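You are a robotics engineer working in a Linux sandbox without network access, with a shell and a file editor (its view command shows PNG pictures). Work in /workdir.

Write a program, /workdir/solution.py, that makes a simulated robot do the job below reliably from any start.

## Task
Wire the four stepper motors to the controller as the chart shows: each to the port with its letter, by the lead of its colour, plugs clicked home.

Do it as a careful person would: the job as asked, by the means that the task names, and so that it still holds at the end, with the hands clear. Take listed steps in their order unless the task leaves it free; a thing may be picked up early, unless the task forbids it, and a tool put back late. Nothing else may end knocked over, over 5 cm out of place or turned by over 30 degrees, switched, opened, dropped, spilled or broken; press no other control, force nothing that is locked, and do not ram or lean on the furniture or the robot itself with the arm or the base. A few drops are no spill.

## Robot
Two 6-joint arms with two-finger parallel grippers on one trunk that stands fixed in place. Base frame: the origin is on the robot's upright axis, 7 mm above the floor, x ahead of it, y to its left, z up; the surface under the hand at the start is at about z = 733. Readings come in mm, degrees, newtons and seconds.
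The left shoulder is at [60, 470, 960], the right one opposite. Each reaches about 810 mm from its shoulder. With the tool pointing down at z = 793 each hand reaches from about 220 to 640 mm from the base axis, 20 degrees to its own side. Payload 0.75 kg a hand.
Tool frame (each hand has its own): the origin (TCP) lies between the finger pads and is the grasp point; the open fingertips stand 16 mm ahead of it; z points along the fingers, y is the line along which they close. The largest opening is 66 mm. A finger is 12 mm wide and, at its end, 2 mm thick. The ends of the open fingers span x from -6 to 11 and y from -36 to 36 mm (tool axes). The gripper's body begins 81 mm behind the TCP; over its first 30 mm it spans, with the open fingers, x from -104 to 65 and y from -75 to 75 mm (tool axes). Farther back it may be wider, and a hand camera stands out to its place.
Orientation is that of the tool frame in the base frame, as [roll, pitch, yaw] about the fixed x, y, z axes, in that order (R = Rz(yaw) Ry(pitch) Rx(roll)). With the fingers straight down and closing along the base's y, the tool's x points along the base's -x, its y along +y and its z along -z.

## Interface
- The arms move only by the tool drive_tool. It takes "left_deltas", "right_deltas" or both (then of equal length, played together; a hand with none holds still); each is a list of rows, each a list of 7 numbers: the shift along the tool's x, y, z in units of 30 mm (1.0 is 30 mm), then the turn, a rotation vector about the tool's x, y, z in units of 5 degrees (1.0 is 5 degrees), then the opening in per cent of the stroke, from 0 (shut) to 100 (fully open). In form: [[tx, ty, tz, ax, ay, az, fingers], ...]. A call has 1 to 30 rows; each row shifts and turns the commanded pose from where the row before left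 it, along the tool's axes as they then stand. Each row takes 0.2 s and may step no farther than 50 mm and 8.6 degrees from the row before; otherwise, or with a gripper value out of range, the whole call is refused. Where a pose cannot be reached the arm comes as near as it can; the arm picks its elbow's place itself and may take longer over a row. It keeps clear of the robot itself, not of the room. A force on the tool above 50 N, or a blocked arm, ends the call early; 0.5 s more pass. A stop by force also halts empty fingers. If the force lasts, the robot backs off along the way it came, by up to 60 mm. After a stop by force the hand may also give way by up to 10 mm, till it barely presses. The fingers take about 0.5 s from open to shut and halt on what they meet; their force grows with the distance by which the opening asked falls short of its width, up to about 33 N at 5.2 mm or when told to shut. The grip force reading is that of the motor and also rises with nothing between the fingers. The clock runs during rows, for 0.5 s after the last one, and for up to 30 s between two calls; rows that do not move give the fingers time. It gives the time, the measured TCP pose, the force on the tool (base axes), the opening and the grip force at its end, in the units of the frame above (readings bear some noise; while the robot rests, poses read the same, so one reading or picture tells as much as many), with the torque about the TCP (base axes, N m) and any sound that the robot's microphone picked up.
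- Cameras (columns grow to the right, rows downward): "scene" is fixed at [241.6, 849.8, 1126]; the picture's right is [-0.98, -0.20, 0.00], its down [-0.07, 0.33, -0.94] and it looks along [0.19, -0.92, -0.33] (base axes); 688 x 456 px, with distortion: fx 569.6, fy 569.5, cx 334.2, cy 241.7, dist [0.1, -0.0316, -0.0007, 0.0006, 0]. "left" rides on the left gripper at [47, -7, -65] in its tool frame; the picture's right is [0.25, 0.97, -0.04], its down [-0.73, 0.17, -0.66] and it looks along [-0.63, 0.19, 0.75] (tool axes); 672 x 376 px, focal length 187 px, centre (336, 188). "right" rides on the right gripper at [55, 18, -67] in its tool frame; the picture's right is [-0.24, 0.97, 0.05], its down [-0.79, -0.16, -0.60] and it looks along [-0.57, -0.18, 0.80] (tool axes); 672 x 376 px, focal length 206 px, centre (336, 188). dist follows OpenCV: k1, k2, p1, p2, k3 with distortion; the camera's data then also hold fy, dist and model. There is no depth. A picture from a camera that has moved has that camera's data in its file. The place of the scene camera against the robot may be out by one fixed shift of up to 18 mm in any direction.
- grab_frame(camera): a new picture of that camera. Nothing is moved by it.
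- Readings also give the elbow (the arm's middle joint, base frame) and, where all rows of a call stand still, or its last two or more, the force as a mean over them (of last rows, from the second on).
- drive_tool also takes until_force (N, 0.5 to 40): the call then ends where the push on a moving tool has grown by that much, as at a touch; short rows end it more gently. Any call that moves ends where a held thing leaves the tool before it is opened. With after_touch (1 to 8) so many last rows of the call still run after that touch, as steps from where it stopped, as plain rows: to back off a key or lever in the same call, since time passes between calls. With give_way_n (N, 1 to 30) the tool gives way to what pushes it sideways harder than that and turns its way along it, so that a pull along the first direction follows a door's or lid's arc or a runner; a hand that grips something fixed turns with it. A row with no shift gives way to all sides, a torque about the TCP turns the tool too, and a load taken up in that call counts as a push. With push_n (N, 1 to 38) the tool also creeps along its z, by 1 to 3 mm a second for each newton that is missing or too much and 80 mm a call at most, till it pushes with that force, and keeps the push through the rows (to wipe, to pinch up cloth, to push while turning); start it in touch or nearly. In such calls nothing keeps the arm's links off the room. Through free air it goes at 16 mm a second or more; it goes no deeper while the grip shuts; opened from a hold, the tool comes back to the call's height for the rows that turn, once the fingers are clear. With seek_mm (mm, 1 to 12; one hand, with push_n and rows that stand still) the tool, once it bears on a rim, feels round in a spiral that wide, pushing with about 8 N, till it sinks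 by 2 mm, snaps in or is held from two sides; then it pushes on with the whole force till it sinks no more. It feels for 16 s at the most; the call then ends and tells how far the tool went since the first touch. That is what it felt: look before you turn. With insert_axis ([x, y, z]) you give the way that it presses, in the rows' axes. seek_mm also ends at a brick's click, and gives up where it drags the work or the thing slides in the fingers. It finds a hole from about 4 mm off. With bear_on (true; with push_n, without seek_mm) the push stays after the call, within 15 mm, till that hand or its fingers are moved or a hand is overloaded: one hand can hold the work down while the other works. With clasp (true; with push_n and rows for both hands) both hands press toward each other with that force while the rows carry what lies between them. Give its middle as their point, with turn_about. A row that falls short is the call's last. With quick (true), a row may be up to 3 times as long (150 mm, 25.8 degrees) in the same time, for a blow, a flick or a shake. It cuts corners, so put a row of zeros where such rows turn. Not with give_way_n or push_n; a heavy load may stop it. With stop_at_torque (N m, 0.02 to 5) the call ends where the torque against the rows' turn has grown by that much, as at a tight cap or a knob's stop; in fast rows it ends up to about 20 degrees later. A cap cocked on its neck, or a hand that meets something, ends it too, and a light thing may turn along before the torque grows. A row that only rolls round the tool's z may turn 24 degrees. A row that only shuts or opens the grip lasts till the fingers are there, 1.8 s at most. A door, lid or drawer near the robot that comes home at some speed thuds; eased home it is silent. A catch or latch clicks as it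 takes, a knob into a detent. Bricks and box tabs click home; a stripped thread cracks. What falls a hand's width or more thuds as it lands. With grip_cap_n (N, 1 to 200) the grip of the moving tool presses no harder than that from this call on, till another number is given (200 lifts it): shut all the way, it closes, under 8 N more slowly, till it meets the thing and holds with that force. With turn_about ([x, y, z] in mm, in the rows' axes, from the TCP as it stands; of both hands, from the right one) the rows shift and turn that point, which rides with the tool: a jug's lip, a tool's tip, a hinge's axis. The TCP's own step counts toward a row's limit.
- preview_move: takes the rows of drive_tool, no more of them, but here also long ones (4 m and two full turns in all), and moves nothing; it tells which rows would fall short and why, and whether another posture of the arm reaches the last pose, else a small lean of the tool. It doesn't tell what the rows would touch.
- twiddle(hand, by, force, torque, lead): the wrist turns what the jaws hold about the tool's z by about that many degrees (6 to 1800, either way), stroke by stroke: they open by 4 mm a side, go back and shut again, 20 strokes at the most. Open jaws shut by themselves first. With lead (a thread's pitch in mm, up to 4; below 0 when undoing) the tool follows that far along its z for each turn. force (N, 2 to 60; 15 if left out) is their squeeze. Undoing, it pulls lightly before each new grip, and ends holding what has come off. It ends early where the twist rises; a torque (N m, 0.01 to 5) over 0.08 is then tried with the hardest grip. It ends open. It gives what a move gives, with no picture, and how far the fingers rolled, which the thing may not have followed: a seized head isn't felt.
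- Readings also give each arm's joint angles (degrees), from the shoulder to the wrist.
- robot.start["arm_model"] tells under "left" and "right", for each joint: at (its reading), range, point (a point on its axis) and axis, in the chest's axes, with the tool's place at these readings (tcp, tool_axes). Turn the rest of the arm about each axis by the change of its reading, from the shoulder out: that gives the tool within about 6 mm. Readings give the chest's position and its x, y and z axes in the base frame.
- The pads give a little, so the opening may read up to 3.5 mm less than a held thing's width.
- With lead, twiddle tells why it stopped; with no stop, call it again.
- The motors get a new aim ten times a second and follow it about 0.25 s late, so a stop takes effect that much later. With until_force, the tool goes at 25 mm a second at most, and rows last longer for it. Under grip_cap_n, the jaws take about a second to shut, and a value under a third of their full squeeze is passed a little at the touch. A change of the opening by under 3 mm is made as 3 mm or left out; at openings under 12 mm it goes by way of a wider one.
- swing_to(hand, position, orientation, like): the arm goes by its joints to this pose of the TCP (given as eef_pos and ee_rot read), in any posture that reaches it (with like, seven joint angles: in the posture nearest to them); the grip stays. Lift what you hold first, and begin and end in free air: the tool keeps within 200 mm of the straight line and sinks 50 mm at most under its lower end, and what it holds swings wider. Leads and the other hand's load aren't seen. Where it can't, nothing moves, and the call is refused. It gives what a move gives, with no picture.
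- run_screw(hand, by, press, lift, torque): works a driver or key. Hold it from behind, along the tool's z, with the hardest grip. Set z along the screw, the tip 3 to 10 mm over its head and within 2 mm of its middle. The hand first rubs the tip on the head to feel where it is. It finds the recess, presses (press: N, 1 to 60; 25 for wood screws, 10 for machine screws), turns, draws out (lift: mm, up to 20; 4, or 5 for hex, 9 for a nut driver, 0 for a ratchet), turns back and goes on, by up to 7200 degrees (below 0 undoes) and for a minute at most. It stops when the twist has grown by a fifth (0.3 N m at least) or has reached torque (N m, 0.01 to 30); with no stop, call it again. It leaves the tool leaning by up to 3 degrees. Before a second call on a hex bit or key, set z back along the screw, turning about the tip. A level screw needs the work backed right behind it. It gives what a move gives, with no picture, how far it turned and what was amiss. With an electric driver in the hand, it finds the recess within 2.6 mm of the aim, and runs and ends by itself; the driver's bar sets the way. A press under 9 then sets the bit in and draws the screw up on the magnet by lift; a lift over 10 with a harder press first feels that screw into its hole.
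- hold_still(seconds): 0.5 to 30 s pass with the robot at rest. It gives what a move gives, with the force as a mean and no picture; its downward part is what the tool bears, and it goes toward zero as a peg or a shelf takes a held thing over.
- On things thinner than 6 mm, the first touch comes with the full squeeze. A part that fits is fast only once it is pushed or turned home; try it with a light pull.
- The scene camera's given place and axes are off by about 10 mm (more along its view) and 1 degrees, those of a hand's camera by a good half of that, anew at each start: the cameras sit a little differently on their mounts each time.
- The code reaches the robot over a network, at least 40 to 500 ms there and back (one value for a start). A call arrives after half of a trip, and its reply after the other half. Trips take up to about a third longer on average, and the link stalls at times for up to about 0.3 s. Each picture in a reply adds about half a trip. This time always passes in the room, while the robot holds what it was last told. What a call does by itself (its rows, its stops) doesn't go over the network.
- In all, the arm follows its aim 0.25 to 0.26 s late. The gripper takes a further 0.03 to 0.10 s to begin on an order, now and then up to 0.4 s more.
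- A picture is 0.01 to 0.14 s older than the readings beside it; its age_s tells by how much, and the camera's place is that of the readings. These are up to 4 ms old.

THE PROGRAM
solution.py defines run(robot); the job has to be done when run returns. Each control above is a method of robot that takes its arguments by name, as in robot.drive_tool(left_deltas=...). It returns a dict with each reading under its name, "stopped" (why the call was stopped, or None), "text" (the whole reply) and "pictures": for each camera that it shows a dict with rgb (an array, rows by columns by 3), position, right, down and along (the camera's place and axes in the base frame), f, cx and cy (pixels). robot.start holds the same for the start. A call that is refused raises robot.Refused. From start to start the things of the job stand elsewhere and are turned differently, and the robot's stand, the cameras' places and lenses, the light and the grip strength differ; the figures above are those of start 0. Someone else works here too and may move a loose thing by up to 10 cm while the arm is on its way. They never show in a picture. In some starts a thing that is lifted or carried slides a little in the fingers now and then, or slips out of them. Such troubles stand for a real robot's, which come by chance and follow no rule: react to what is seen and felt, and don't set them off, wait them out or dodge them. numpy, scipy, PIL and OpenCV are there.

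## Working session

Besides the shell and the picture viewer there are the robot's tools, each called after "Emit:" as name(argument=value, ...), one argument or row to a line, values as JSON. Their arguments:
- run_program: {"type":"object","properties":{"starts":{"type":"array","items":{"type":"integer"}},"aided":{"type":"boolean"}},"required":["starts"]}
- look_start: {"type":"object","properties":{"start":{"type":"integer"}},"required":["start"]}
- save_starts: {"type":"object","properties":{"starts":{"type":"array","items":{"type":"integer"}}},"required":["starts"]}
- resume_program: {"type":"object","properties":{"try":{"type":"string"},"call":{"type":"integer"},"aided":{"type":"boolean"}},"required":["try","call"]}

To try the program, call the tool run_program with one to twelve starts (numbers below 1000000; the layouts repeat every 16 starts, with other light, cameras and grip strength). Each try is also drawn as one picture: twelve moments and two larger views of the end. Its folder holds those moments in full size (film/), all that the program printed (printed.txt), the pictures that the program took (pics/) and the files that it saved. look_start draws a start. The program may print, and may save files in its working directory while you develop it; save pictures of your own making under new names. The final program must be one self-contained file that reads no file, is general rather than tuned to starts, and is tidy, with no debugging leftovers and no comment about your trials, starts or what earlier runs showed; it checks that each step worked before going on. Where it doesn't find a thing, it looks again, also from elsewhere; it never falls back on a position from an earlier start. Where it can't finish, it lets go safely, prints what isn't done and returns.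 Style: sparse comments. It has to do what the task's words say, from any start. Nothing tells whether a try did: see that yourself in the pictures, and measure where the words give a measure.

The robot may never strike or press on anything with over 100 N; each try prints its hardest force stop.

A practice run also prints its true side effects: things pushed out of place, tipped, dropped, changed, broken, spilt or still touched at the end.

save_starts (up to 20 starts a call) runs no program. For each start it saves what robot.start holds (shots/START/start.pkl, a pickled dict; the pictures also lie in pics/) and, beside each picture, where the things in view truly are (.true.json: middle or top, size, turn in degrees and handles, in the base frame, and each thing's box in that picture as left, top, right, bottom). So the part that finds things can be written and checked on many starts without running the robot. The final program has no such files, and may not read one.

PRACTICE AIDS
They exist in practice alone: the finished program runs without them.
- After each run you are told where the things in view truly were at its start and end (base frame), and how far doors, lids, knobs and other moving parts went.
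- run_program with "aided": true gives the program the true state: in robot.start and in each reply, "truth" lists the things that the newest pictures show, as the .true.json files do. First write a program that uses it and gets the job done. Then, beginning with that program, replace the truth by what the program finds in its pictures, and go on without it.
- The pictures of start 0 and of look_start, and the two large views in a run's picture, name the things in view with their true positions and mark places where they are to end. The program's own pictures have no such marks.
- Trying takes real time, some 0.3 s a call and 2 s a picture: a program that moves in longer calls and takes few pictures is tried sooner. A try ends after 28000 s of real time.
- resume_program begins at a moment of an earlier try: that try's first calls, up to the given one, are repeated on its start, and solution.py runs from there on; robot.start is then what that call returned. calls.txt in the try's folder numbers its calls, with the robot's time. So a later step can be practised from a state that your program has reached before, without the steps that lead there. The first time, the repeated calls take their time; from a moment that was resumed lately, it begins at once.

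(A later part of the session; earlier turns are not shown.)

```bash
cd /workdir && sed -n 420,900p solution.py
```

```text
        profile[k] = sum(sample(view[name], line + d * across, cv2.INTER_CUBIC) for d in (-1, 0, 1)) / 3
    slope, s = profile[:, 2:] - profile[:, :-2], s[2:-2]
    mid = slope[:, 1:-1]
    score = np.where((mid >= slope[:, 2:]) & (mid > slope[:, :-2]), mid, 0) * np.exp(-0.5 * (s / reach) ** 2)
    i, k = np.arange(len(uv)), score.argmax(1)
    a, b, c = slope[i, k], slope[i, k + 1], slope[i, k + 2]
    offset = s[k] + 0.25 * np.clip((a - c) / np.minimum(a - 2 * b + c, -1e-6), -1, 1)
    return uv + offset[:, None] * normal, np.minimum(b / 15, 1) * (score[i, k] > 3)


class Fit:
    """A shape's pose in the camera's frame and its size, refined on the edges in one or more pictures.

    spread gives how far the first guess may be out: mm (3), degrees (3) in the shape's axes, and size.
    """

    def __init__(self, pairs, T, size, spread, reaches=(4, 3, 2, 1.5)):
        x, prior = np.zeros(8), 1 / np.r_[spread, 0.2] ** 2
        self.T, self.size, self.count, self.share = T, size, 0, 0.0
        for reach in reaches:
            found = []
            for view, shape in pairs:
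                anchor, offset, uv, normal, names = shape.probes(view, T @ step(x), size + x[6])
                if len(uv) > 8:
                    found.append((view, anchor, offset, normal, *find_edges(view, uv, normal, names, reach)))
            if not found:
                return
            strength = np.concatenate([f[-1] for f in found])

            def misfit(x):
                return x[7] + np.concatenate([((v.pixels(apply(T @ step(x), a + (size + x[6]) * o)) - uv) * n).sum(1)
                                              for v, a, o, n, uv, _ in found])

            for _ in range(3):
                r, J = jacobian(misfit, x)
                weight = 4 * strength / (1 + (r / (0.3 * reach)) ** 2)
                information = J.T @ (J * weight[:, None])
                x = x - np.linalg.solve(information + np.diag(prior), J.T @ (weight * r) + prior * x)
        self.T, self.size = T @ step(x), size + x[6]
        self.count = int(((np.abs(misfit(x)) < 0.8) & (strength > 0)).sum())
        self.share = self.count / len(r)
        self.covariance = np.linalg.inv(information + np.diag([1e-4] * 6 + [1, prior[7]]))[:7, :7]


def best_lying(image, outlines, normal):
    """The number of the outline, given as pixels, that lies best on an image's edges."""
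    image = np.sqrt(cv2.GaussianBlur(image, (0, 0), 1.2))
    slopes = np.dstack([cv2.Sobel(image, -1, 1, 0), cv2.Sobel(image, -1, 0, 1)])
    return np.clip((sample(slopes, outlines) * normal).sum(2), -6, 6).sum(1).argmax()


def slide(view, shape, T, size, reach):
    """Turns and stretches the line of sight to a shape until its outline lies best on the picture's edges."""
    anchor, offset, uv, normal, names = shape.probes(view, T, size)
    if len(uv) < 20:
        return T
    points, span = apply(T, anchor + size * offset), np.arange(-reach, reach + 0.1, 0.5)
    sight = (points / norm(points)[:, None]).mean(0)
    across = np.linalg.svd(sight[None])[2][1:]
    turns = Rotation.from_rotvec(list(itertools.product(span, span)) @ across, degrees=True).as_matrix()
    shifts = np.outer(np.linspace(-2, 2, 7) * reach, sight)
    outlines = [view.pixels(np.float32(points + shift) @ np.float32(turns).transpose(0, 2, 1)) for shift in shifts]
    i, j = divmod(best_lying(view[names[0]], np.concatenate(outlines), normal), len(turns))
    return pose(R=turns[j]) @ shifted(T, shifts[i])


def search_fingers(views):
    """Fits the tool's pose in the camera's frame to the fingers' outlines, which are alike in all these views."""
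    view, shape = views[0], Fingers(views[0].width)
    T, span = inv(view.mount), np.arange(-22.5, 23, 1.5)
    _, points, _, normal, _ = shape.probes(view, T, 1)
    shifts = np.array(list(itertools.product(span, span, 1.3 * span)))
    image = np.mean([view["grey"] for view in views], 0)
    T = shifted(T, shifts[best_lying(image, view.pixels(apply(T, points) + shifts[:, None]), normal)])
    return Fit([(view, shape) for view in views], T, 1.0, [3] * 3 + [0.7] * 3 + [1e-5])


def match(image, template):
    a, b = template.shape[0] // 2, template.shape[1] // 2
    grain = np.random.default_rng(0).normal(0, 0.5, image.shape).astype(np.float32)
    return np.pad(cv2.matchTemplate(np.sqrt(image) + grain, template.astype(np.float32), cv2.TM_CCOEFF_NORMED),
                  ((a, a), (b, b)))


def upright_grid(x, ys, zs):
    return np.stack(np.broadcast_arrays(x, ys[None], zs[:, None]), -1)


def search_row(view, shape, size):
    """Finds four evenly spaced sockets with tags over them, anywhere ahead of the robot."""
    mm = 1.5
    Y, Z = np.meshgrid(np.arange(-9, 10) * mm, np.arange(-7, 8) * mm)

    def block(w, h):
        return ramp(abs(Y), w + mm / 2, w - mm / 2) * ramp(abs(Z), h + mm / 2, h - mm / 2)

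    rows, face = [], upright_grid(0, np.arange(480, -450, -mm), np.arange(880, 680, -mm))
    ports = np.array([shape.port(k, size) for k in range(4)])
    for x, yaw in itertools.product(range(440, 700, 30), (-12, 0, 12)):
        grid = apply(level(EX * x, yaw), face)
        socket = match(view.at("pale", grid), block(12, 9) - block(7, 4))
        tag = match(view.at("pale", grid + [shape.tag_x, 0, shape.tag_z]), block(12, 9.5) - 0.4 * block(6, 7))
        score = 0.6 * socket + 0.4 * cv2.dilate(tag, np.ones((3, 5)))
        peaks = np.argwhere((score == cv2.dilate(score, np.ones((11, 11)))) & (score > 0.35))
        peaks = sorted(sorted(peaks, key=lambda p: -score[tuple(p)])[:9], key=lambda p: p[1])
        for four in itertools.combinations(peaks, 4):
            r, c = np.array(four).T
            gaps = np.diff(four, axis=0) * mm
            rise, run = gaps.mean(0) / norm(ports[0] - ports[1])
            bend = norm(gaps[0] - 2 * gaps[1] + gaps[2]) + abs(gaps[0, 0] - gaps[2, 0])
            if abs(run - 1) < 0.15 and abs(rise) < 0.3 and bend < 8:
                rows.append((score[r, c].mean() - 0.01 * bend, grid[r, c]))
    fits = []
    for _, points in sorted(rows, key=lambda row: -row[0])[:5]:
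        uv, T, x = view.pixels(apply(inv(view.cam), points)), inv(view.cam) @ pose(points.mean(0)), np.zeros(6)
        for _ in range(6):
            r, J = jacobian(lambda x: np.r_[(view.pixels(apply(T @ step(x), ports)) - uv).ravel(), x[3:] / 8], x)
            x = x - np.linalg.lstsq(J, r, rcond=None)[0]
        fits.append(Fit([(view, shape)], T @ step(x), size, [30] * 3 + [6] * 3 + [0.04], (5, 4, 3, 2, 1.5)))
    return max(fits, key=lambda fit: fit.share, default=None)


# ---------------------------------------------------------------- reading

STROKES = {"X": [[(-1, -1), (1, 1)], [(-1, 1), (1, -1)]],
           "Y": [[(-1, -1), (0, 0.1), (1, -1)], [(0, 0.1), (0, 1)]],
           "Z": [[(-0.85, -1), (0.85, -1), (-0.9, 1), (0.9, 1)]],
           "E": [[(0.85, -1), (-0.75, -1), (-0.75, 1), (0.9, 1)], [(-0.75, 0), (0.75, 0)]]}


def letter_scores(view, centre, height):
    """How well each letter of about this height fits on the upright face at a pose."""
    span = np.arange(22, -23, -1) * height / 20
    patch = view.at("grey", apply(centre, upright_grid(0, span, span)))
    scores = []
    for strokes in STROKES.values():
        best = -1
        for tall, wide in itertools.product((7.5, 8.5, 9.5), (0.7, 0.85)):
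            sheet = np.full((96, 96), 255, np.uint8)
            cv2.polylines(sheet, [np.int32(np.round(48 + 4 * tall * np.multiply(s, (wide, 1)))) for s in strokes],
                          False, 0, 12)
            template = cv2.GaussianBlur(cv2.resize(sheet, (24, 24), interpolation=cv2.INTER_AREA), (0, 0), 1.0)
            best = max(best, cv2.matchTemplate(patch, np.float32(template), cv2.TM_CCOEFF_NORMED)[5:-5, 5:-5].max())
        scores.append(best)
    return scores


def read_letters(scores):
    """The order of the four letters that fits four places best, or None if that isn't clear."""
    scores = np.array(scores)
    ranked = sorted(((scores[range(4), order].sum(), order) for order in itertools.permutations(range(4))))
    (second, _), (best, order) = ranked[-2:]
    return [list(STROKES)[k] for k in order] if best > 2.4 and best - second > 0.15 else None


def chart_scores(view, wall):
    """For the controller's and the motor's end of each lead's bar, how well each letter fits beside it."""
    mm = 2.0
    ys, zs = np.arange(220, -220, -mm), np.arange(400, 90, -mm)
    grid, scores = apply(wall, upright_grid(0, ys, zs)), np.zeros((2, 4, 4))
    for k, colour in enumerate(COLOURS):
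        mask = cv2.morphologyEx(np.uint8(view.at(colour, grid) > 0.4), cv2.MORPH_OPEN, np.ones((5, 5), np.uint8))
        r, c = np.nonzero(mask)
        if len(c) and (length := np.ptp(c) * mm) > 120:
            for side, tip, out in zip(scores, (c.min(), c.max()), (1, -1)):
                place = (0, ys[tip] + out * 0.145 * length, zs[r[abs(c - tip) < 8]].mean())
                side[k] = letter_scores(view, wall @ pose(place), 0.145 * length)
    return scores


# ---------------------------------------------------------------- finding plugs

def level_grid(xs, ys, z):
    return np.stack(np.broadcast_arrays(xs[None], ys[:, None], z), -1)


def plug_stencils(eye, yaw, size, mm, n):
    """Weights for the colour map and the white map of a lying plug, as cast from eye on its mid plane."""
    T = level((0, 0, 0), yaw) @ pose(EX * 13 * size)
    masks = []
    for box in PlugShape.solids:
        points = apply(T, corners(*box) * size)
        masks.append(np.zeros((n, n), np.uint8))
        fill_hull(masks[-1], (eye + (points - eye) * eye[2] / (eye[2] - points[:, 2:]))[:, :2] / mm + n // 2, 1)
    body, nose, collar = (m > 0 for m in masks)
    if apply(inv(T), eye)[0] > 0:
        body &= ~nose
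    nose, collar = nose & ~body, collar & ~body
    ring = (cv2.dilate(masks[0], np.ones((7, 7), np.uint8)) > 0) & ~body

    def mean(mask):
        return np.float32(mask) / max(mask.sum(), 4)

    return np.float32(mean(body) - 0.8 * mean(ring)), np.float32(mean(nose) - mean(collar))


def find_plugs(view, colour, low, high):
    """Plugs of a colour that lie between two corners of the bench: (score, pose), best first."""
    bench, mm, n, slack = view.arm.bench, 1.5, 57, 8
    z, pad = bench.height + 7 * bench.size, n // 2 + slack
    xs, ys = (np.arange(a - pad * mm, b + pad * mm, mm) for a, b in zip(low[:2], high[:2]))
    grid = level_grid(xs, ys, z)
    tinted, white = view.at(colour, grid), view.at("white", grid)
    thickness = cv2.GaussianBlur(cv2.distanceTransform(np.uint8(tinted > 0.5), cv2.DIST_L2, 5), (0, 0), 1.5) * mm
    peaks = np.argwhere((thickness == cv2.dilate(thickness, np.ones((21, 21)))) & (thickness > 4.5))
    peaks = [p for p in peaks if (p >= pad).all() and (p < np.array(tinted.shape) - pad).all()]
    plugs = []
    for r, c in sorted(peaks, key=lambda p: -thickness[tuple(p)])[:6]:
        window = np.s_[r - pad:r + pad + 1, c - pad:c + pad + 1]
        grey = view.at("grey", grid[window])
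        shade = np.percentile(grey[tinted[window] > 0.5], 75) * (0.72 if colour == "yellow" else 1)
        bright = np.float32(ramp(white[window], 1.1 * shade, 1.8 * shade) - 0.5 * ramp(grey, 0.8 * shade, 0.5 * shade))
        eye, options = view.cam[:3, 3] - grid[r, c], []
        for yaw in range(-180, 180, 8):
            body, nose = plug_stencils(eye, yaw, bench.size, mm, n)
            score = (cv2.matchTemplate(tinted[window], body, cv2.TM_CCORR)
                     + 0.4 * cv2.matchTemplate(bright, nose, cv2.TM_CCORR))
            _, top, _, (dc, dr) = cv2.minMaxLoc(score)
            options.append((top, yaw, r + dr - slack, c + dc - slack))
        top, yaw, r, c = max(options)
        if top > 0.6:
            plugs.append((top, level(grid[r, c], yaw) @ pose(EX * 13 * bench.size)))
    return sorted(plugs, key=lambda plug: -plug[0])


def fit_plug(view, colour, guesses, spread, seated=False):
    """A plug's pose in the room, refined from the best of these guesses; None if it isn't there."""
    size, shape, fits = view.arm.bench.size, PlugShape(colour, seated), []
    for guess in guesses:
        fit = Fit([(view, shape)], inv(view.cam) @ guess, size, [*spread, 1e-4], (6, 4, 3, 2, 1.5))
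        core = apply(view.cam @ fit.T, level_grid(np.arange(-22.0, -3), np.arange(-5.0, 6), 0) * size)
        area = max(view.at("clear", core).sum(), core[..., 0].size / 2)
        filled = sum(view.at(c, core).sum() / area * (1 if c == colour else -1) for c in COLOURS)
        if filled > 0.5 and (seated or fit.share > 0.55) or filled > -0.1 and fit.share > 0.85 and fit.count > 20:
            fits.append(fit)
    best = max(fits, key=lambda fit: fit.share + 0.15 * (fit is fits[0]), default=None)
    return best and view.cam @ best.T

# ---------------------------------------------------------------- the bench, and the arms' errors against it

ROWS = (Controller(), Motors())
ARM_SPREAD = np.r_[2, 1, 1, 3, 3, 3, 1e-3, 0.05, 0.05, 0.2, 0.2, 0.5, 6, 6, 8, 0.6, 0.6, 0.6]
SOCKET_HEIGHT = 28.5


class Bench:
    """Fits the two rows of sockets and both arms' joint and camera errors to all sightings of the rows."""

    def __init__(self):
        n = len(ARM_SPREAD)
        self.of_arm = {hand: np.arange(n) + k * n for k, hand in enumerate(HANDS)}
        self.of_row = {row: np.arange(5) + 2 * n + 5 * k for k, row in enumerate(ROWS)}
        self.mean = np.r_[np.zeros(2 * n), [0, 0, 0, 0, 0.96] * 2]
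        self.spread = np.r_[ARM_SPREAD, ARM_SPREAD, [1e3, 1e3, 1e3, 30, 0.05] * 2]
        self.x = self.mean.copy()
        self.terms, self.seen = [], set()

    def row_pose(self, row):
        x = self.x[self.of_row[row]]
        return level(x[:3], x[3])

    def socket(self, row, k):
        return self.row_pose(row) @ pose(row.port(k, self.x[self.of_row[row][4]]))

    @property
    def size(self):
        return np.mean([self.x[self.of_row[row][4]] for row in ROWS])

    @property
    def frame(self):
        """Midway between the rows, on the bench top."""
        return between(*map(self.row_pose, ROWS), 0.5) @ pose(-EZ * SOCKET_HEIGHT)

    @property
    def height(self):
        return self.frame[2, 3]

    def on_mat(self, points):
        p = apply(inv(self.frame), points)
        return (p[..., 0] > -300) & (p[..., 0] < -10) & (abs(p[..., 1]) < 300)

    def expect(self, view, x):
        """A row's pose in a view's camera frame, and its size, for the arm's and the row's unknowns x."""
        error, place = x[:-5], x[-5:]
        cam = view.arm.true_tool(view.q, error) @ view.mount @ step(error[-6:])
        return inv(cam) @ level(place[:3], place[3]), place[4]

    def find(self, view, row):
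        """A row's fit in a view; None unless it shows well."""
        T, size, best = inv(view.cam) @ self.row_pose(row), self.x[self.of_row[row][4]], None
        spread = np.repeat([3, 0.7, 0.01], (3, 3, 1))
        if self.seen >= {row, view.arm}:
            fits = (Fit([(view, row)], slide(view, row, T, size, reach), size, spread * (1 + reach / 3))
                    for reach in (0, 4, 10))
        else:
            fits = [search_row(view, row, size)]
        for fit in fits:
            if fit and fit.count > 50 and fit.share > (best.share if best else 0.72):
                best = fit
                if fit.share > 0.87:
                    break
        return best

    def sight(self, view, row):
        """Looks for a row in a view and learns from it."""
        fit, index = self.find(view, row), np.r_[self.of_arm[view.arm.hand], self.of_row[row]]
        if fit is None:
            return False
        if row not in self.seen:
            self.mean[index[-5:-2]] = self.x[index[-5:-2]] = (view.cam @ fit.T)[:3, 3]
        self.seen |= {row, view.arm}

        def misfit(x):
            T, size = self.expect(view, x)
            return np.r_[unstep(inv(fit.T) @ T), size - fit.size]

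        self.learn(index, misfit, fit.covariance + np.diag([0.5] * 3 + [0.2] * 3 + [0.006]) ** 2)
        return True

    def sight_fingers(self, views):
        """Learns how the camera sits on the hand."""
        mount, fit = views[0].mount, search_fingers(views)
        if fit.share > 0.6:
            self.learn(self.of_arm[views[0].arm.hand][-6:], lambda x: unstep(inv(mount @ step(x) @ fit.T)),
                       fit.covariance[:6, :6] + np.diag([0.25] * 3 + [0.3] * 3) ** 2)
        View.__getitem__.cache_clear()

    def learn(self, index, misfit, covariance):
        self.terms.append({"index": index, "misfit": misfit, "at": np.inf,
                           "whiten": np.linalg.inv(np.linalg.cholesky(covariance))})
        for n in range(5):
            normal, gradient = np.diag(self.spread ** -2.0), (self.x - self.mean) / self.spread ** 2
            for term in self.terms:
                i, x = term["index"], self.x[term["index"]]
                if np.abs(x - term["at"]).max() > 1.5:
                    term["at"], term["slope"] = x, term["whiten"] @ jacobian(term["misfit"], x)[1]
                r, J = term["whiten"] @ term["misfit"](x), term["slope"]
                weight = 1 if n == 0 and term is self.terms[-1] else 1 / (1 + r @ r / 40)
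                normal[np.ix_(i, i)] += weight * J.T @ J
                gradient[i] += weight * J.T @ r
            change = np.linalg.solve(normal, gradient)
            self.x = self.x - change
            if n and np.abs(change).max() < 0.05:
                break



# ---------------------------------------------------------------- moving an arm

STROKE = 66.0
ROW_UNITS = np.array([30, 30, 30, 5, 5, 5.0])
STIFFNESS = np.array([55, 230, 210, 80, 150, 10.0])
FRICTION = np.array([0.25, 0.65, 0.58, 0.28, 0.28, 0.3])
WAIST_TORQUE = 5.3
HULL = np.array([(x, side * y, z) for side in (1, -1) for x, y, z in (
    (-100, 15, -112), (-32, 53, -74), (32, 53, -74), (-42, 71, -137), (42, 71, -137), (5, 36, 0), (-25, 25, -200))])
DECK_EDGE, DECK_TOP, COLUMN_RADIUS = 186.0, 897.0, 115.0


class Trouble(Exception):
    """A step didn't go as it should."""


class Arm:
    """Moves one arm to true poses, allowing for its reading errors and the friction in its joints.

    A joint comes to rest behind its command by a sag plus its friction, taken the way it last went.
    Both, in degrees, are tracked by a Kalman filter.
    """

    def __init__(self, robot, hand, bench):
        self.robot, self.hand, self.side, self.bench = robot, hand, SIDE[hand], bench
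        self.chain = Chain(robot.start["arm_model"][hand], np.round(robot.start["chest position"]))
        self.mat_tint, self.opening, self.partner = np.array([-0.28, -0.1]), STROKE, None
        self.clicked = self.popped = False
        self.lag = np.c_[np.zeros(6), FRICTION]
        self.restart(robot.start)

    def restart(self, reply):
        self.read(reply)
        self.aim, self.command, self.way = self.chain.tool(self.q), self.q, np.zeros(6)
        self.doubt = np.tile(np.diag([0.4, 0.1]) ** 2, (6, 1, 1))

    def read(self, reply):
        position, angles, joints, self.width, force = (
            reply[f"{self.hand}_{key}"] for key in ("eef_pos", "ee_rot", "joint angles", "width", "contact_force"))
        q = self.chain.joints(pose(position, Rotation.from_euler("xyz", angles, degrees=True).as_matrix()))
        joints = np.array(joints)[JOINTS]
        self.q, self.force = q if abs(q - joints).max() < 2 else joints, np.array(force)

    @property
    def error(self):
        return self.bench.x[self.bench.of_arm[self.hand]]

    def true_tool(self, q, error=None):
        error = self.error if error is None else error
        return self.chain.tool(q + error[:6] + error[6:12] * self.chain.weight(q))

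    @property
    def tool(self):
        return self.true_tool(self.q)

    def joints_for(self, T):
        """The joint readings at which the tool is truly at T."""
        q = self.chain.joints(T) - self.error[:6]
        return q - self.error[6:12] * self.chain.weight(q)

    def room(self, q):
        """How far a posture keeps off the joints' limits, the straight elbow and wrist, and the robot's body."""
        room = np.minimum(q - self.chain.range[:, 0], self.chain.range[:, 1] - q) * [1, 3, 1, 1, 1, 1]
        p = apply(self.chain.tool(q), HULL)
        deck = np.maximum(p[:, 0] - DECK_EDGE, p[:, 2] - DECK_TOP)
        column = norm((p - self.chain.shoulder)[:, :2]) - COLUMN_RADIUS + 0.6 * np.maximum(p[:, 2] - DECK_TOP, 0)
        return min(*room, q[4] - 6, (q[2] + self.error[2] - self.chain.crank) / 4, deck.min(), column.min())

    def reaches(self, T, margin=4):
        return self.room(self.joints_for(T)) > margin

    def spin(self, A, B):
        """How far the wrist's joints turn the hand about its length between two poses."""
        return abs((self.joints_for(A) - self.joints_for(B))[[3, 5]].sum())

    def lines(self, A, B):
        """Postures along a straight line: turning the shortest way, or the way the wrist's joints go."""
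        qa, qb, move = self.chain.joints(A), self.chain.joints(B), unstep(inv(A) @ B)
        n = int(max(norm(move[:3]) / 24, norm(move[3:]) / 7, abs(qb - qa).max() / 9) + 1)
        parts = np.arange(n + 1) / n
        direct = [between(A, B, t) for t in parts]
        by_joints = (pose(T[:3, 3], self.chain.tool(qa + t * (qb - qa))[:3, :3]) for t, T in zip(parts, direct))
        for poses in (direct, by_joints):
            postures = [self.joints_for(T) for T in poses]
            if abs(np.diff(postures, axis=0)).max() < 40:
                yield postures[1:]

    def route(self, A, B):
        """Postures along a straight line; None if one is out of reach."""
        return next((line for line in self.lines(A, B) if min(map(self.room, line)) > 1.5), None)

    def drive(self, commands):
        """Commands these postures one after the other, and listens for plugs going in or coming out."""
        aims = [self.aim]
        for command in commands:
            start, goal = aims[-1], self.chain.tool(np.clip(command, *(self.chain.range + [0.5, -0.5]).T))
            move = unstep(inv(start) @ goal)
            n = int(max(norm(move[:3]) / 40, norm(move[3:]) / 8) + 1)
            aims += [between(start, goal, (k + 1) / n) for k in range(n)]
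        for part in (aims[k:k + 31] for k in range(0, len(aims) - 1, 30)):
            rows = [[*(unstep(inv(a) @ b) / ROW_UNITS).round(7).tolist(), 100 * self.opening / STROKE]
                    for a, b in zip(part, part[1:])]
            try:
                reply = self.robot.drive_tool(**{self.hand + "_deltas": rows})
            except self.robot.Refused as refusal:
                raise Trouble(f"a move of the {self.hand} arm was refused ({refusal})") from refusal
            self.aim = part[-1]
            self.read(reply)
            text = reply["text"]
            self.clicked |= "snap" in text or "click" in text
            self.popped |= "pop" in text
            if reply["stopped"] or "out of reach" in text:
                self.restart(reply)
                self.partner.restart(reply)
                raise Trouble(f"the {self.hand} arm was stopped ({reply['stopped'] or 'out of reach'})")

    def lead(self, postures):
        """Commands that bring the joints through these postures; none turns back for a trifle."""
        rest, commands = self.q, []
        for q in postures:
            moving = abs(q - rest) > np.where(np.sign(q - rest) == self.way, 0.02, 0.1)
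            self.way, rest = np.where(moving, np.sign(q - rest), self.way), np.where(moving, q, rest)
            self.command = np.where(moving, q + self.lag[:, 0] + self.way * self.lag[:, 1], self.command)
            commands.append(self.command)
        return commands

    def follow(self, postures, free=True):
        """Goes through these postures and, in free air, learns from where the joints come to rest."""
        start, before = self.q, self.command
        self.drive(self.lead(postures))
        distance = abs(postures[-1] - start).max()
        self.doubt += np.diag([0.025 + 0.004 * min(distance, 50), 0.01 + 0.001 * min(distance, 50)]) ** 2
        noise = min(0.1 + 0.05 * distance / len(postures), 0.3)
        for j in np.flatnonzero((self.command != before) & free):
```

```bash
cd /workdir && sed -n 900,1360p solution.py
```

```text
        for j in np.flatnonzero((self.command != before) & free):
            h, P = np.array([1, self.way[j]]), self.doubt[j]
            gain = P @ h / (h @ P @ h + noise ** 2)
            self.lag[j] += gain * np.clip(self.command[j] - self.q[j] - h @ self.lag[j], -1, 1)
            self.doubt[j] = P - np.outer(gain, h @ P)
        self.lag = np.clip(self.lag, [-3, 0.05], [3, 1.5])

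    def go(self, T):
        """A free move, in a straight line as far as the arm allows."""
        postures = self.route(self.tool, T) or next(self.lines(self.tool, T), None)
        self.follow(postures or np.linspace(self.q, self.joints_for(T), 40)[1:])

    def glide(self, T, pace=5.0, free=True):
        """A short, slow move."""
        start = self.tool
        n = int(norm(T[:3, 3] - start[:3, 3]) / pace + 1)
        self.follow([self.joints_for(between(start, T, (k + 1) / n)) for k in range(n)], free)

    def press(self, point, force, poses):
        """Goes through these poses with the soft joints so bent that the tool's point exerts a force.

        What would bend the waist too far is made up by pushing along the arm.
        """
        lever = self.chain.lever(self.q, apply(self.tool, point))[:, :3]
        aside = np.cross(EZ, force)
        excess = lever[0] @ force - np.clip(lever[0] @ force, -WAIST_TORQUE, WAIST_TORQUE)
        if excess:
            force = force - aside * excess / (lever[0] @ aside)
        commands = [self.chain.joints(self.aim)]
        for command in self.lead([self.joints_for(T) for T in poses]):
            command = command + np.degrees(lever @ force / STIFFNESS)
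            commands += list(np.linspace(commands[-1], command, int(abs(command - commands[-1])[0] / 0.6) + 2)[1:])
        self.drive(commands[1:])

    def relax(self):
        """Takes the load off the joints where the arm stands."""
        self.command, self.way = self.q + self.lag[:, 0], np.zeros(6)
        self.drive(np.linspace(self.chain.joints(self.aim), self.command, 7)[1:])

    def grip(self, opening):
        self.opening = opening
        self.drive([self.command] * 3)

    def look(self):
        """A picture, taken late enough not to date from the last move."""
        time.sleep(0.3)
        reply = self.robot.grab_frame(camera=self.hand)
        view = View(reply["pictures"][self.hand], self)
        return view


# ---------------------------------------------------------------- what stands in the hand's way

def skin(near, far, spacing=7):
    """Points all over the sides of a prism between two outlines."""
    def fill(a, b):
        return np.linspace(a, b, int(norm(a - b).max() / spacing) + 2)

    rings = fill(np.array(near, float), np.array(far, float))
    return np.concatenate([fill(ring[k - 1], ring[k])[1:] for ring in rings for k in range(len(ring))])


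def hand_points(opening):
    parts = []
    for side in (1, -1):
        sections = [s[[0, 1, 3, 2]] for s in finger_sections(opening, side)]
        parts += [skin(near, far, 5) for near, far in zip(sections, sections[1:])]
    for half, outline in ((62, ((-30, -81), (30, -81), (30, -150), (-30, -150))),
                          (30, ((30, -56), (72, -56), (72, -110), (30, -110))),
                          (23, ((-102, -94), (-60, -78), (-30, -110), (-113, -116)))):
        parts.append(skin(*([(x, y, z) for x, z in outline] for y in (half, -half))))
    return np.concatenate(parts)


def touches(points, plugs):
    low = points[points[:, 2] < max((P[2, 3] for P in plugs), default=0) + 6]
    return any((abs(apply(inv(P), low) + [13, 0, 3]) < [19, 7.5, 9]).all(1).any() for P in plugs)


def disc(radius):
    return cv2.getStructuringElement(cv2.MORPH_ELLIPSE, (2 * radius + 1,) * 2)


def mat_edge(flat, coordinate, band):
    """The coordinate that best parts the mat from what lies below it, within a band across the edge."""
    order = np.argsort(-coordinate[band])
    return coordinate[band][order][np.cumsum(flat[band][order] - 0.6).argmax()]


class Ground:
    """Heights over the bench: the rows by their shapes, and anything else that isn't mat or lead as tall."""
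    mm, tall = 3.0, 120.0
    xs, ys = np.arange(0, 720, mm), np.arange(-560, 680, mm)

    def __init__(self, bench, views):
        self.bench, self.plugs = bench, []
        self.grid = level_grid(self.xs, self.ys, bench.height + 3)
        x, y, _ = np.moveaxis(apply(inv(bench.frame), self.grid), -1, 0)
        before_rows, among_leads = y < 277, y < 350
        flat = np.where(among_leads, self.mosaic("flat", views, 4), self.mosaic("mat", views, 4))
        flat = cv2.medianBlur(flat, 5) > 0.45
        front = mat_edge(flat, x, (abs(y) < 200) & (x < -100))
        right = mat_edge(flat, y, (abs(x + 160) < 100) & (y < 0))
        self.inland = np.minimum(x - front, y - right)
        by_rows = (x > -18) & before_rows & (y > -310)
        things = np.uint8(~flat & (self.inland > 3) & ~by_rows)
        # In front of the rows, small patches are the plugs' white noses; elsewhere they count.
        things = np.where(before_rows, things, cv2.dilate(things, disc(2)))
        things = cv2.dilate(cv2.erode(things, disc(2), iterations=2), disc(3))
        heights = np.float32(np.where(things, self.tall, -2))
        heights[x > 115] = 1000
        for row in ROWS:
            for box in sorted(row.boxes(bench.size), key=lambda box: box[1, 2]):
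                points = apply(bench.row_pose(row), corners(*box))
                fill_hull(heights, self.cells(points), float(points[:, 2].max() - bench.height + 3))
        self.heights = cv2.dilate(heights, disc(1))

    def mosaic(self, name, views, sharpness):
        """A map of the whole bench; the views that look down most steeply on a place count most."""
        votes = total = 0
        for view in views:
            sight = view.cam[:3, 3] - self.grid
            weight = view.at("clear", self.grid) * (sight[..., 2] / norm(sight)) ** sharpness
            votes, total = votes + weight * view.at(name, self.grid), total + weight
        return np.float32(votes / (total + 0.1 ** sharpness))

    def cord(self, colour, views):
        return (self.mosaic(colour, views, 16) > 0.25) & (self.inland > 0) & (self.heights < self.tall)

    def depth(self, cord):
        """How far back a cord lies where it passes the rows."""
        p = apply(inv(self.bench.frame), self.grid[cord])
        return np.mean([*p[(abs(p[:, 1]) < 225) & (p[:, 0] < 0), 0], 0])

    def cord_end(self, cord, start):
        """Follows a cord from near start to where it is last seen."""
        if not cord.any():
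            return None
        band = cv2.dilate(np.uint8(cord), disc(3))
        _, labels = cv2.connectedComponents(band)
        cord = cord & (labels == np.bincount(labels[cord]).argmax())
        distance = np.where(cord, norm(self.grid - start), np.inf)
        reached = np.uint8(distance == distance.min())
        last = reached > 0
        while (cord & (reached == 0)).any():
            last = cord & (reached == 0)
            reached = cv2.dilate(reached, np.ones((3, 3), np.uint8)) & band
        return pose(self.grid[last][0])

    def cells(self, points):
        return (points[..., :2] - [self.xs[0], self.ys[0]]) / self.mm

    def value(self, image, points):
        c, r = np.clip(np.round(self.cells(points)), 0, [len(self.xs) - 1, len(self.ys) - 1]).astype(int).T
        return image[r, c]

    def clear(self, poses, points):
        """Whether these points of the tool keep off everything, the other plugs too, in all these poses."""
        return not any((p[:, 2] - self.bench.height < self.value(self.heights, p)).any() or touches(p, self.plugs)
                       for p in (apply(T, points) for T in poses))


# ---------------------------------------------------------------- the job

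NARROW, OPEN, WIDE = 19.0, 27.0, 44.0
PINCH, TIPS = np.array([3.35, 0, 13]), corners((-3.6, -OPEN / 2, TIP_Z), (8.3, OPEN / 2, TIP_Z))
NOSE, STAND_OFF, TRAVEL, LEAD_LENGTH, BRINK = 9.0, 22.0, 150.0, 530.0, 35.0
LYING, HELD, SEATED = (4, 4, 2, 3, 3, 10), (4, 0.7, 4, 0.3, 6, 1), (3, 0.7, 0.4, 1, 1, 2)
SEARCH = [(400, 110, 880, 0, 60), (370, 60, 880, -15, 60), (440, 170, 880, 0, 55), (340, 150, 930, 0, 55),
          (420, 40, 900, -25, 55)]
STUDY = [(-75, 230, 125, -25, 50), (-100, 200, 135, -50, 40), (-70, 170, 150, 0, 20), (-110, 170, 150, 90, 30),
         (-100, 140, 135, 55, 35), (-95, 70, 125, 20, 45), (-90, 130, 110, 0, 50)]


class End:
    """One end of a lead, and the socket that it belongs in."""

    def __init__(self, colour, row, letter, k):
        self.colour, self.row, self.letter, self.k = colour, row, letter, k
        self.place = self.other = None
        self.roll = self.tries = self.misses = 0
        self.clicked, self.failures, self.rests = False, [], []

    def __str__(self):
        return f"{self.colour} lead to {self.letter} of the {self.row.name}"

    @property
    def plugged(self):
        return self.k in self.row.taken

    @property
    def done(self):
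        return self.plugged and self.clicked

    def failed_at(self, point, radius):
        return sum(norm(point - p) < radius for p in self.failures)


def lifted(T, height):
    """A tool pose raised by so much, at right angles to the line along which the fingers close."""
    way = EZ - T[:3, 1] * T[2, 1]
    return shifted(T, way * height / way[2])


def standing(T, height):
    """A tool pose, moved up or down till the fingertips are at this height."""
    return lifted(T, height - apply(T, TIPS)[:, 2].min())


def tilted(P, roll):
    """A lying plug's pose when it is rolled up on a long edge, or on to its side."""
    R = turn(EX * roll)
    return P @ pose(EZ * (abs(R[2]) @ (0, 8.3, 6.4) - 6.4), R)


def hold(lean, flip=0, back=15):
    """A plug's pose in the tool frame when pinched by its sides, the fingertips level with its underside."""
    return inv(standing(hand_pose((-back, 0, 0), flip, lean) @ pose(-PINCH), -7))


PLUGGING_HOLDS = [hold(40), hold(34), hold(45), hold(28), hold(45, back=21)]
MOVING_HOLDS = [hold(lean, flip, 13) for lean in (25, 10, 40, -5, -20) for flip in (0, 180)]


def raised(T, plug, up, back=0):
    return shifted(T, EZ * up - plug[:3, 0] * back)


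def apart(A, B):
    return norm(A[:3, 3] - B[:3, 3])


def littered(view, end, patch):
    """Whether another lead shows on a grid of points."""
    return sum(view.at(colour, patch).mean() for colour in COLOURS if colour != end.colour) > 0.02


def covered(view, end):
    """Whether another lead lies over an end's plug; after many tries that is put up with."""
    top = apply(end.place, level_grid(np.arange(-25.0, 5), np.arange(-6.0, 7), 6))
    return end.tries < 9 and littered(view, end, top)


def crowded(view, end, P):
    """Whether another lead passes close by a place for a plug."""
    return littered(view, end, apply(P, level_grid(np.arange(-45.0, 14, 2), np.arange(-20.0, 21, 2), -4)))


class Job:
    def __init__(self, robot):
        self.bench = Bench()
        left, right = self.arms = [Arm(robot, hand, self.bench) for hand in HANDS]
        left.partner, right.partner = right, left
        self.arm = self.ground = self.view = None
        self.ends, self.depths = [], {}
        self.hand = hand_points(OPEN)
        for row in ROWS:
            row.taken.clear()

    def socket(self, end):
        return self.bench.socket(end.row, end.k)

    # ---- getting about

    def park(self):
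        if self.arm:
            self.travel(hand_pose((280, self.arm.side * 380, 1000), self.arm.side * 70, 10))
            self.arm = None

    def use(self, arm):
        if arm is not self.arm:
            self.park()
            self.arm = arm

    def travel(self, T):
        """Moves the empty hand to a pose, crossing the bench above everything on it."""
        arm, top = self.arm, self.bench.height + TRAVEL
        if norm(arm.tool[:2, 3] - T[:2, 3]) < 20 and norm(unstep(inv(arm.tool) @ T)[3:]) < 20:
            return arm.go(T)
        up, over = (shifted(X, EZ * max(top - X[2, 3], 0)) for X in (arm.tool, T))
        if up[2, 3] > arm.tool[2, 3] + 8:
            arm.go(up)
        if arm.route(arm.tool, over) is None:
            arm.go(hand_pose((340, arm.side * 230, 940), arm.side * 90, 10))
        arm.go(over)
        if over[2, 3] > T[2, 3]:
            arm.go(T)

    def view_from(self, T, opening=WIDE, direct=False):
        """A picture from this pose, or from as far toward it as the arm got."""
        self.arm.opening = opening
        with contextlib.suppress(Trouble):
            (self.arm.go if direct else self.travel)(T)
        return self.arm.look()

    def nearer_first(self, point):
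        return sorted(self.arms, key=lambda arm: norm(point - arm.chain.shoulder))

    # ---- looking the bench over

    def study(self, arm):
        """Views both rows from many postures, to learn where they are and how the arm's readings err."""
        bench, side, views, missed = self.bench, arm.side, [], []

        def sight(T):
            views.append(self.view_from(T, STROKE, direct=True))
            missed.extend((views[-1], row) for row in ROWS if not bench.sight(views[-1], row))

        self.use(arm)
        for x, y, z, yaw, lean in SEARCH:
            if not bench.seen >= {arm, *ROWS}:
                sight(hand_pose((x, side * y, z), side * yaw, lean))
        if not bench.seen >= {arm, *ROWS}:
            raise Trouble("the controller and the motors weren't found")
        for x, y, z, yaw, lean in STUDY:
            T = hand_pose((bench.frame[0, 3] + x, side * y, bench.height + z), side * yaw, lean)
            if arm.reaches(T) and arm.route(arm.tool, T):
                sight(T)
        bench.sight_fingers(views)
        for view, row in missed:
            bench.sight(view, row)
        return views

    def read_row(self, row):
        for x, y, z in ((-110, 0, 110), (-140, 30, 110), (-80, -30, 100), (-170, 0, 130)):
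            T = self.bench.row_pose(row) @ hand_pose((x, y, z), 0, 60)
            if self.arm.reaches(T):
                view = self.view_from(T, STROKE, direct=True)
                self.bench.sight(view, row)
                tag = pose(np.array([row.tag_x, 0, row.tag_z]) * self.bench.size)
                letters = read_letters([letter_scores(view, self.bench.socket(row, k) @ tag, 14.5) for k in range(4)])
                if letters:
                    return letters
        raise Trouble(f"the letters on the {row.name} can't be read")

    def read_chart(self):
        """Gives each lead's colour with the letters of its port and its motor."""
        frame, best = self.bench.frame, np.zeros((2, 4, 4))
        poses = [frame @ hand_pose((x, y, z), 0, lean) for x, y, z, lean in (
            (-215, -50, 240, 99), (-190, -70, 270, 101), (-215, -90, 230, 92), (-160, -110, 250, 96))]
        for T in filter(self.arm.reaches, poses):
            scores = chart_scores(self.view_from(T), frame @ pose(EX * 130))
            best = np.where((scores.max(2) > best.max(2))[..., None], scores, best)
            ports, motors = map(read_letters, best)
            if ports and motors:
                return list(zip(COLOURS, ports, motors))
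        raise Trouble("the chart can't be read")

    def scan(self, arm, shift=0):
        self.use(arm)
        spots = ((320, 90, 0), (450, 260, 0), (300, 290, 0), (340, 390, 70))[:3 + (arm.side > 0)]
        poses = [hand_pose((x + shift, arm.side * y, self.bench.height + 185), arm.side * yaw, 15)
                 for x, y, yaw in spots]
        return [self.view_from(T) for T in poses if arm.reaches(T, 2)]

    def survey(self):
        left, right = self.arms
        for self.arm in self.arms:
            self.park()
        views = self.study(right)
        letters = [None, self.read_row(ROWS[1])]
        chart = self.read_chart()
        scans = self.scan(right)
        views += self.study(left)
        letters[0] = self.read_row(ROWS[0])
        scans += self.scan(left)
        self.ground = Ground(self.bench, views + scans)
        for colour, *pair in chart:
            self.depths[colour] = self.ground.depth(self.ground.cord(colour, scans))
            a, b = (End(colour, row, letter, order.index(letter)) for row, letter, order in zip(ROWS, pair, letters))
            a.other, b.other = b, a
            self.ends += [a, b]
        self.allot(scans)

    # ---- finding the plugs

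    def loose_plugs(self, view, end, centre, reach):
        """Plugs of this lead that lie near a point, leaving out the ones in sockets."""
        eye = view.cam[:3, 3]
        plugs = find_plugs(view, end.colour, centre - reach, centre + reach)
        for seated in (end, end.other):
            if seated.plugged:
                ray = apply(self.socket(seated), -13 * EX) - eye
                plugs = [(s, P) for s, P in plugs if norm(np.cross(apply(P, -13 * EX) - eye, ray)) > 20 * norm(ray)]
        return [(score - norm(P[:2, 3] - eye[:2]) / 1500, P) for score, P in plugs]

    def likely_places(self, views, ends):
        """Where the loose plugs of a lead lie: at plug-like spots that have cord about them, else at the cord's end."""
        end, found = ends[0], []
        cord = self.ground.cord(end.colour, views)
        for score, P in (plug for view in views for plug in self.loose_plugs(view, end, view.cam[:3, 3], 300)):
            rings = np.isin(range(3, 8), norm(self.ground.grid[cord] - P[:3, 3]) // 20).sum()
            found.append((score + 0.06 * rings - 0.5 * sum(e.failed_at(P[:3, 3], 25) for e in ends), P))
        places = [self.socket(end.other)] * end.other.plugged
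        for score, P in sorted(found, key=lambda plug: -plug[0]):
            if score > 0.8 and all(35 < apart(P, Q) < LEAD_LENGTH + 40 for Q in places):
                places.append(P)
        if len(places) < 2:
            places.append(self.ground.cord_end(cord, (places or [self.socket(end.other)])[0][:3, 3]))
        return (places + [None])[end.other.plugged:2]

    def allot(self, views):
        """Gives each open end one of its lead's plugs, the left one to the socket on the left."""
        def way(pairs):
            return sum(apart(P, self.socket(end)) ** 2 for end, P in pairs if P is not None)

        for first in self.ends[::2]:
            if ends := [end for end in (first, first.other) if not end.plugged]:
                orders = itertools.permutations(self.likely_places(views, ends))
                for end, P in min((list(zip(ends, order)) for order in orders), key=way):
                    end.place = P

    def spot(self, view, end):
        """Finds an end's plug near where it was last seen."""
        plugs = [P for _, P in self.loose_plugs(view, end, end.place[:3, 3], 135)]
        if end.other.place is not None and not end.other.plugged:
            plugs = [P for P in plugs if apart(P, end.other.place) > apart(P, end.place) / 2]
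        for P in sorted(plugs, key=lambda P: apart(P, end.place)) + [end.place]:
            P = fit_plug(view, end.colour, [tilted(P, roll) for roll in (0, 22, -22, 45, -45, 68, -68, 90)], LYING)
            if P is not None:
                end.place = level(np.r_[P[:2, 3], self.bench.height + 7], heading(P))
                end.roll = wrap(2 * unstep(inv(end.place) @ P)[3]) / 2
                return True
        return False

    def peek(self, end):
        """Looks down on where an end's plug should be, and on the plugs about it. True if it is there."""
        p = np.r_[end.place[:2, 3], self.bench.height + TRAVEL]
        self.use(self.nearer_first(p)[0])
        poses = [level(p, self.arm.side * yaw) @ hand_pose((-back, 0, 0), 0, lean)
                 for back, lean in ((70, 25), (0, 5), (130, 45)) for yaw in (20, 75, -15, 120)]
        for T in [T for T in poses if self.arm.reaches(T)][end.misses % 2:][:2]:
            self.view = self.view_from(T)
            if self.spot(self.view, end):
                for other in self.ends:
                    if other is not end and not other.plugged and other.place is not None:
                        if norm(other.place[:2, 3] - p[:2]) < 170:
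                            self.spot(self.view, other)
                return True
        return False

    # ---- planning

    def exposure(self, end):
        """How far a plug is beyond the edge of the open mat; below zero on it."""
        if end.place is None or end.plugged:
            return -np.inf
        p = end.place[:3, 3]
        return max(-self.ground.value(self.ground.inland, p), apply(inv(self.bench.frame), p)[1] - 320)

    def path(self, arm, H, start, goal):
        """Tool poses that carry a plug, held as H, from start to goal without touching anything."""
        A, B = start @ inv(H), goal @ inv(H)
        if not (arm.reaches(A) and arm.reaches(B) and arm.spin(A, B) < 215 and self.ground.clear([A, B], self.hand)):
            return None
        laden = np.r_[self.hand, apply(H, corners((-30, -9, -9), (NOSE, 9, 7)))]
        for up, back in ((45, 15), (45, 60), (80, 25), (80, 70), (80, -10), (135, 45)):
            stops = [A, raised(A, start, up, back), raised(B, goal, max(up + start[2, 3] - goal[2, 3], 20), 10), B]
            legs = [arm.route(a, b) for a, b in zip(stops, stops[1:])]
            if all(legs) and arm.reaches(shifted(stops[1], EZ * (TRAVEL - up))):
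                lift, cross, sink = (map(arm.true_tool, leg) for leg in legs)
```

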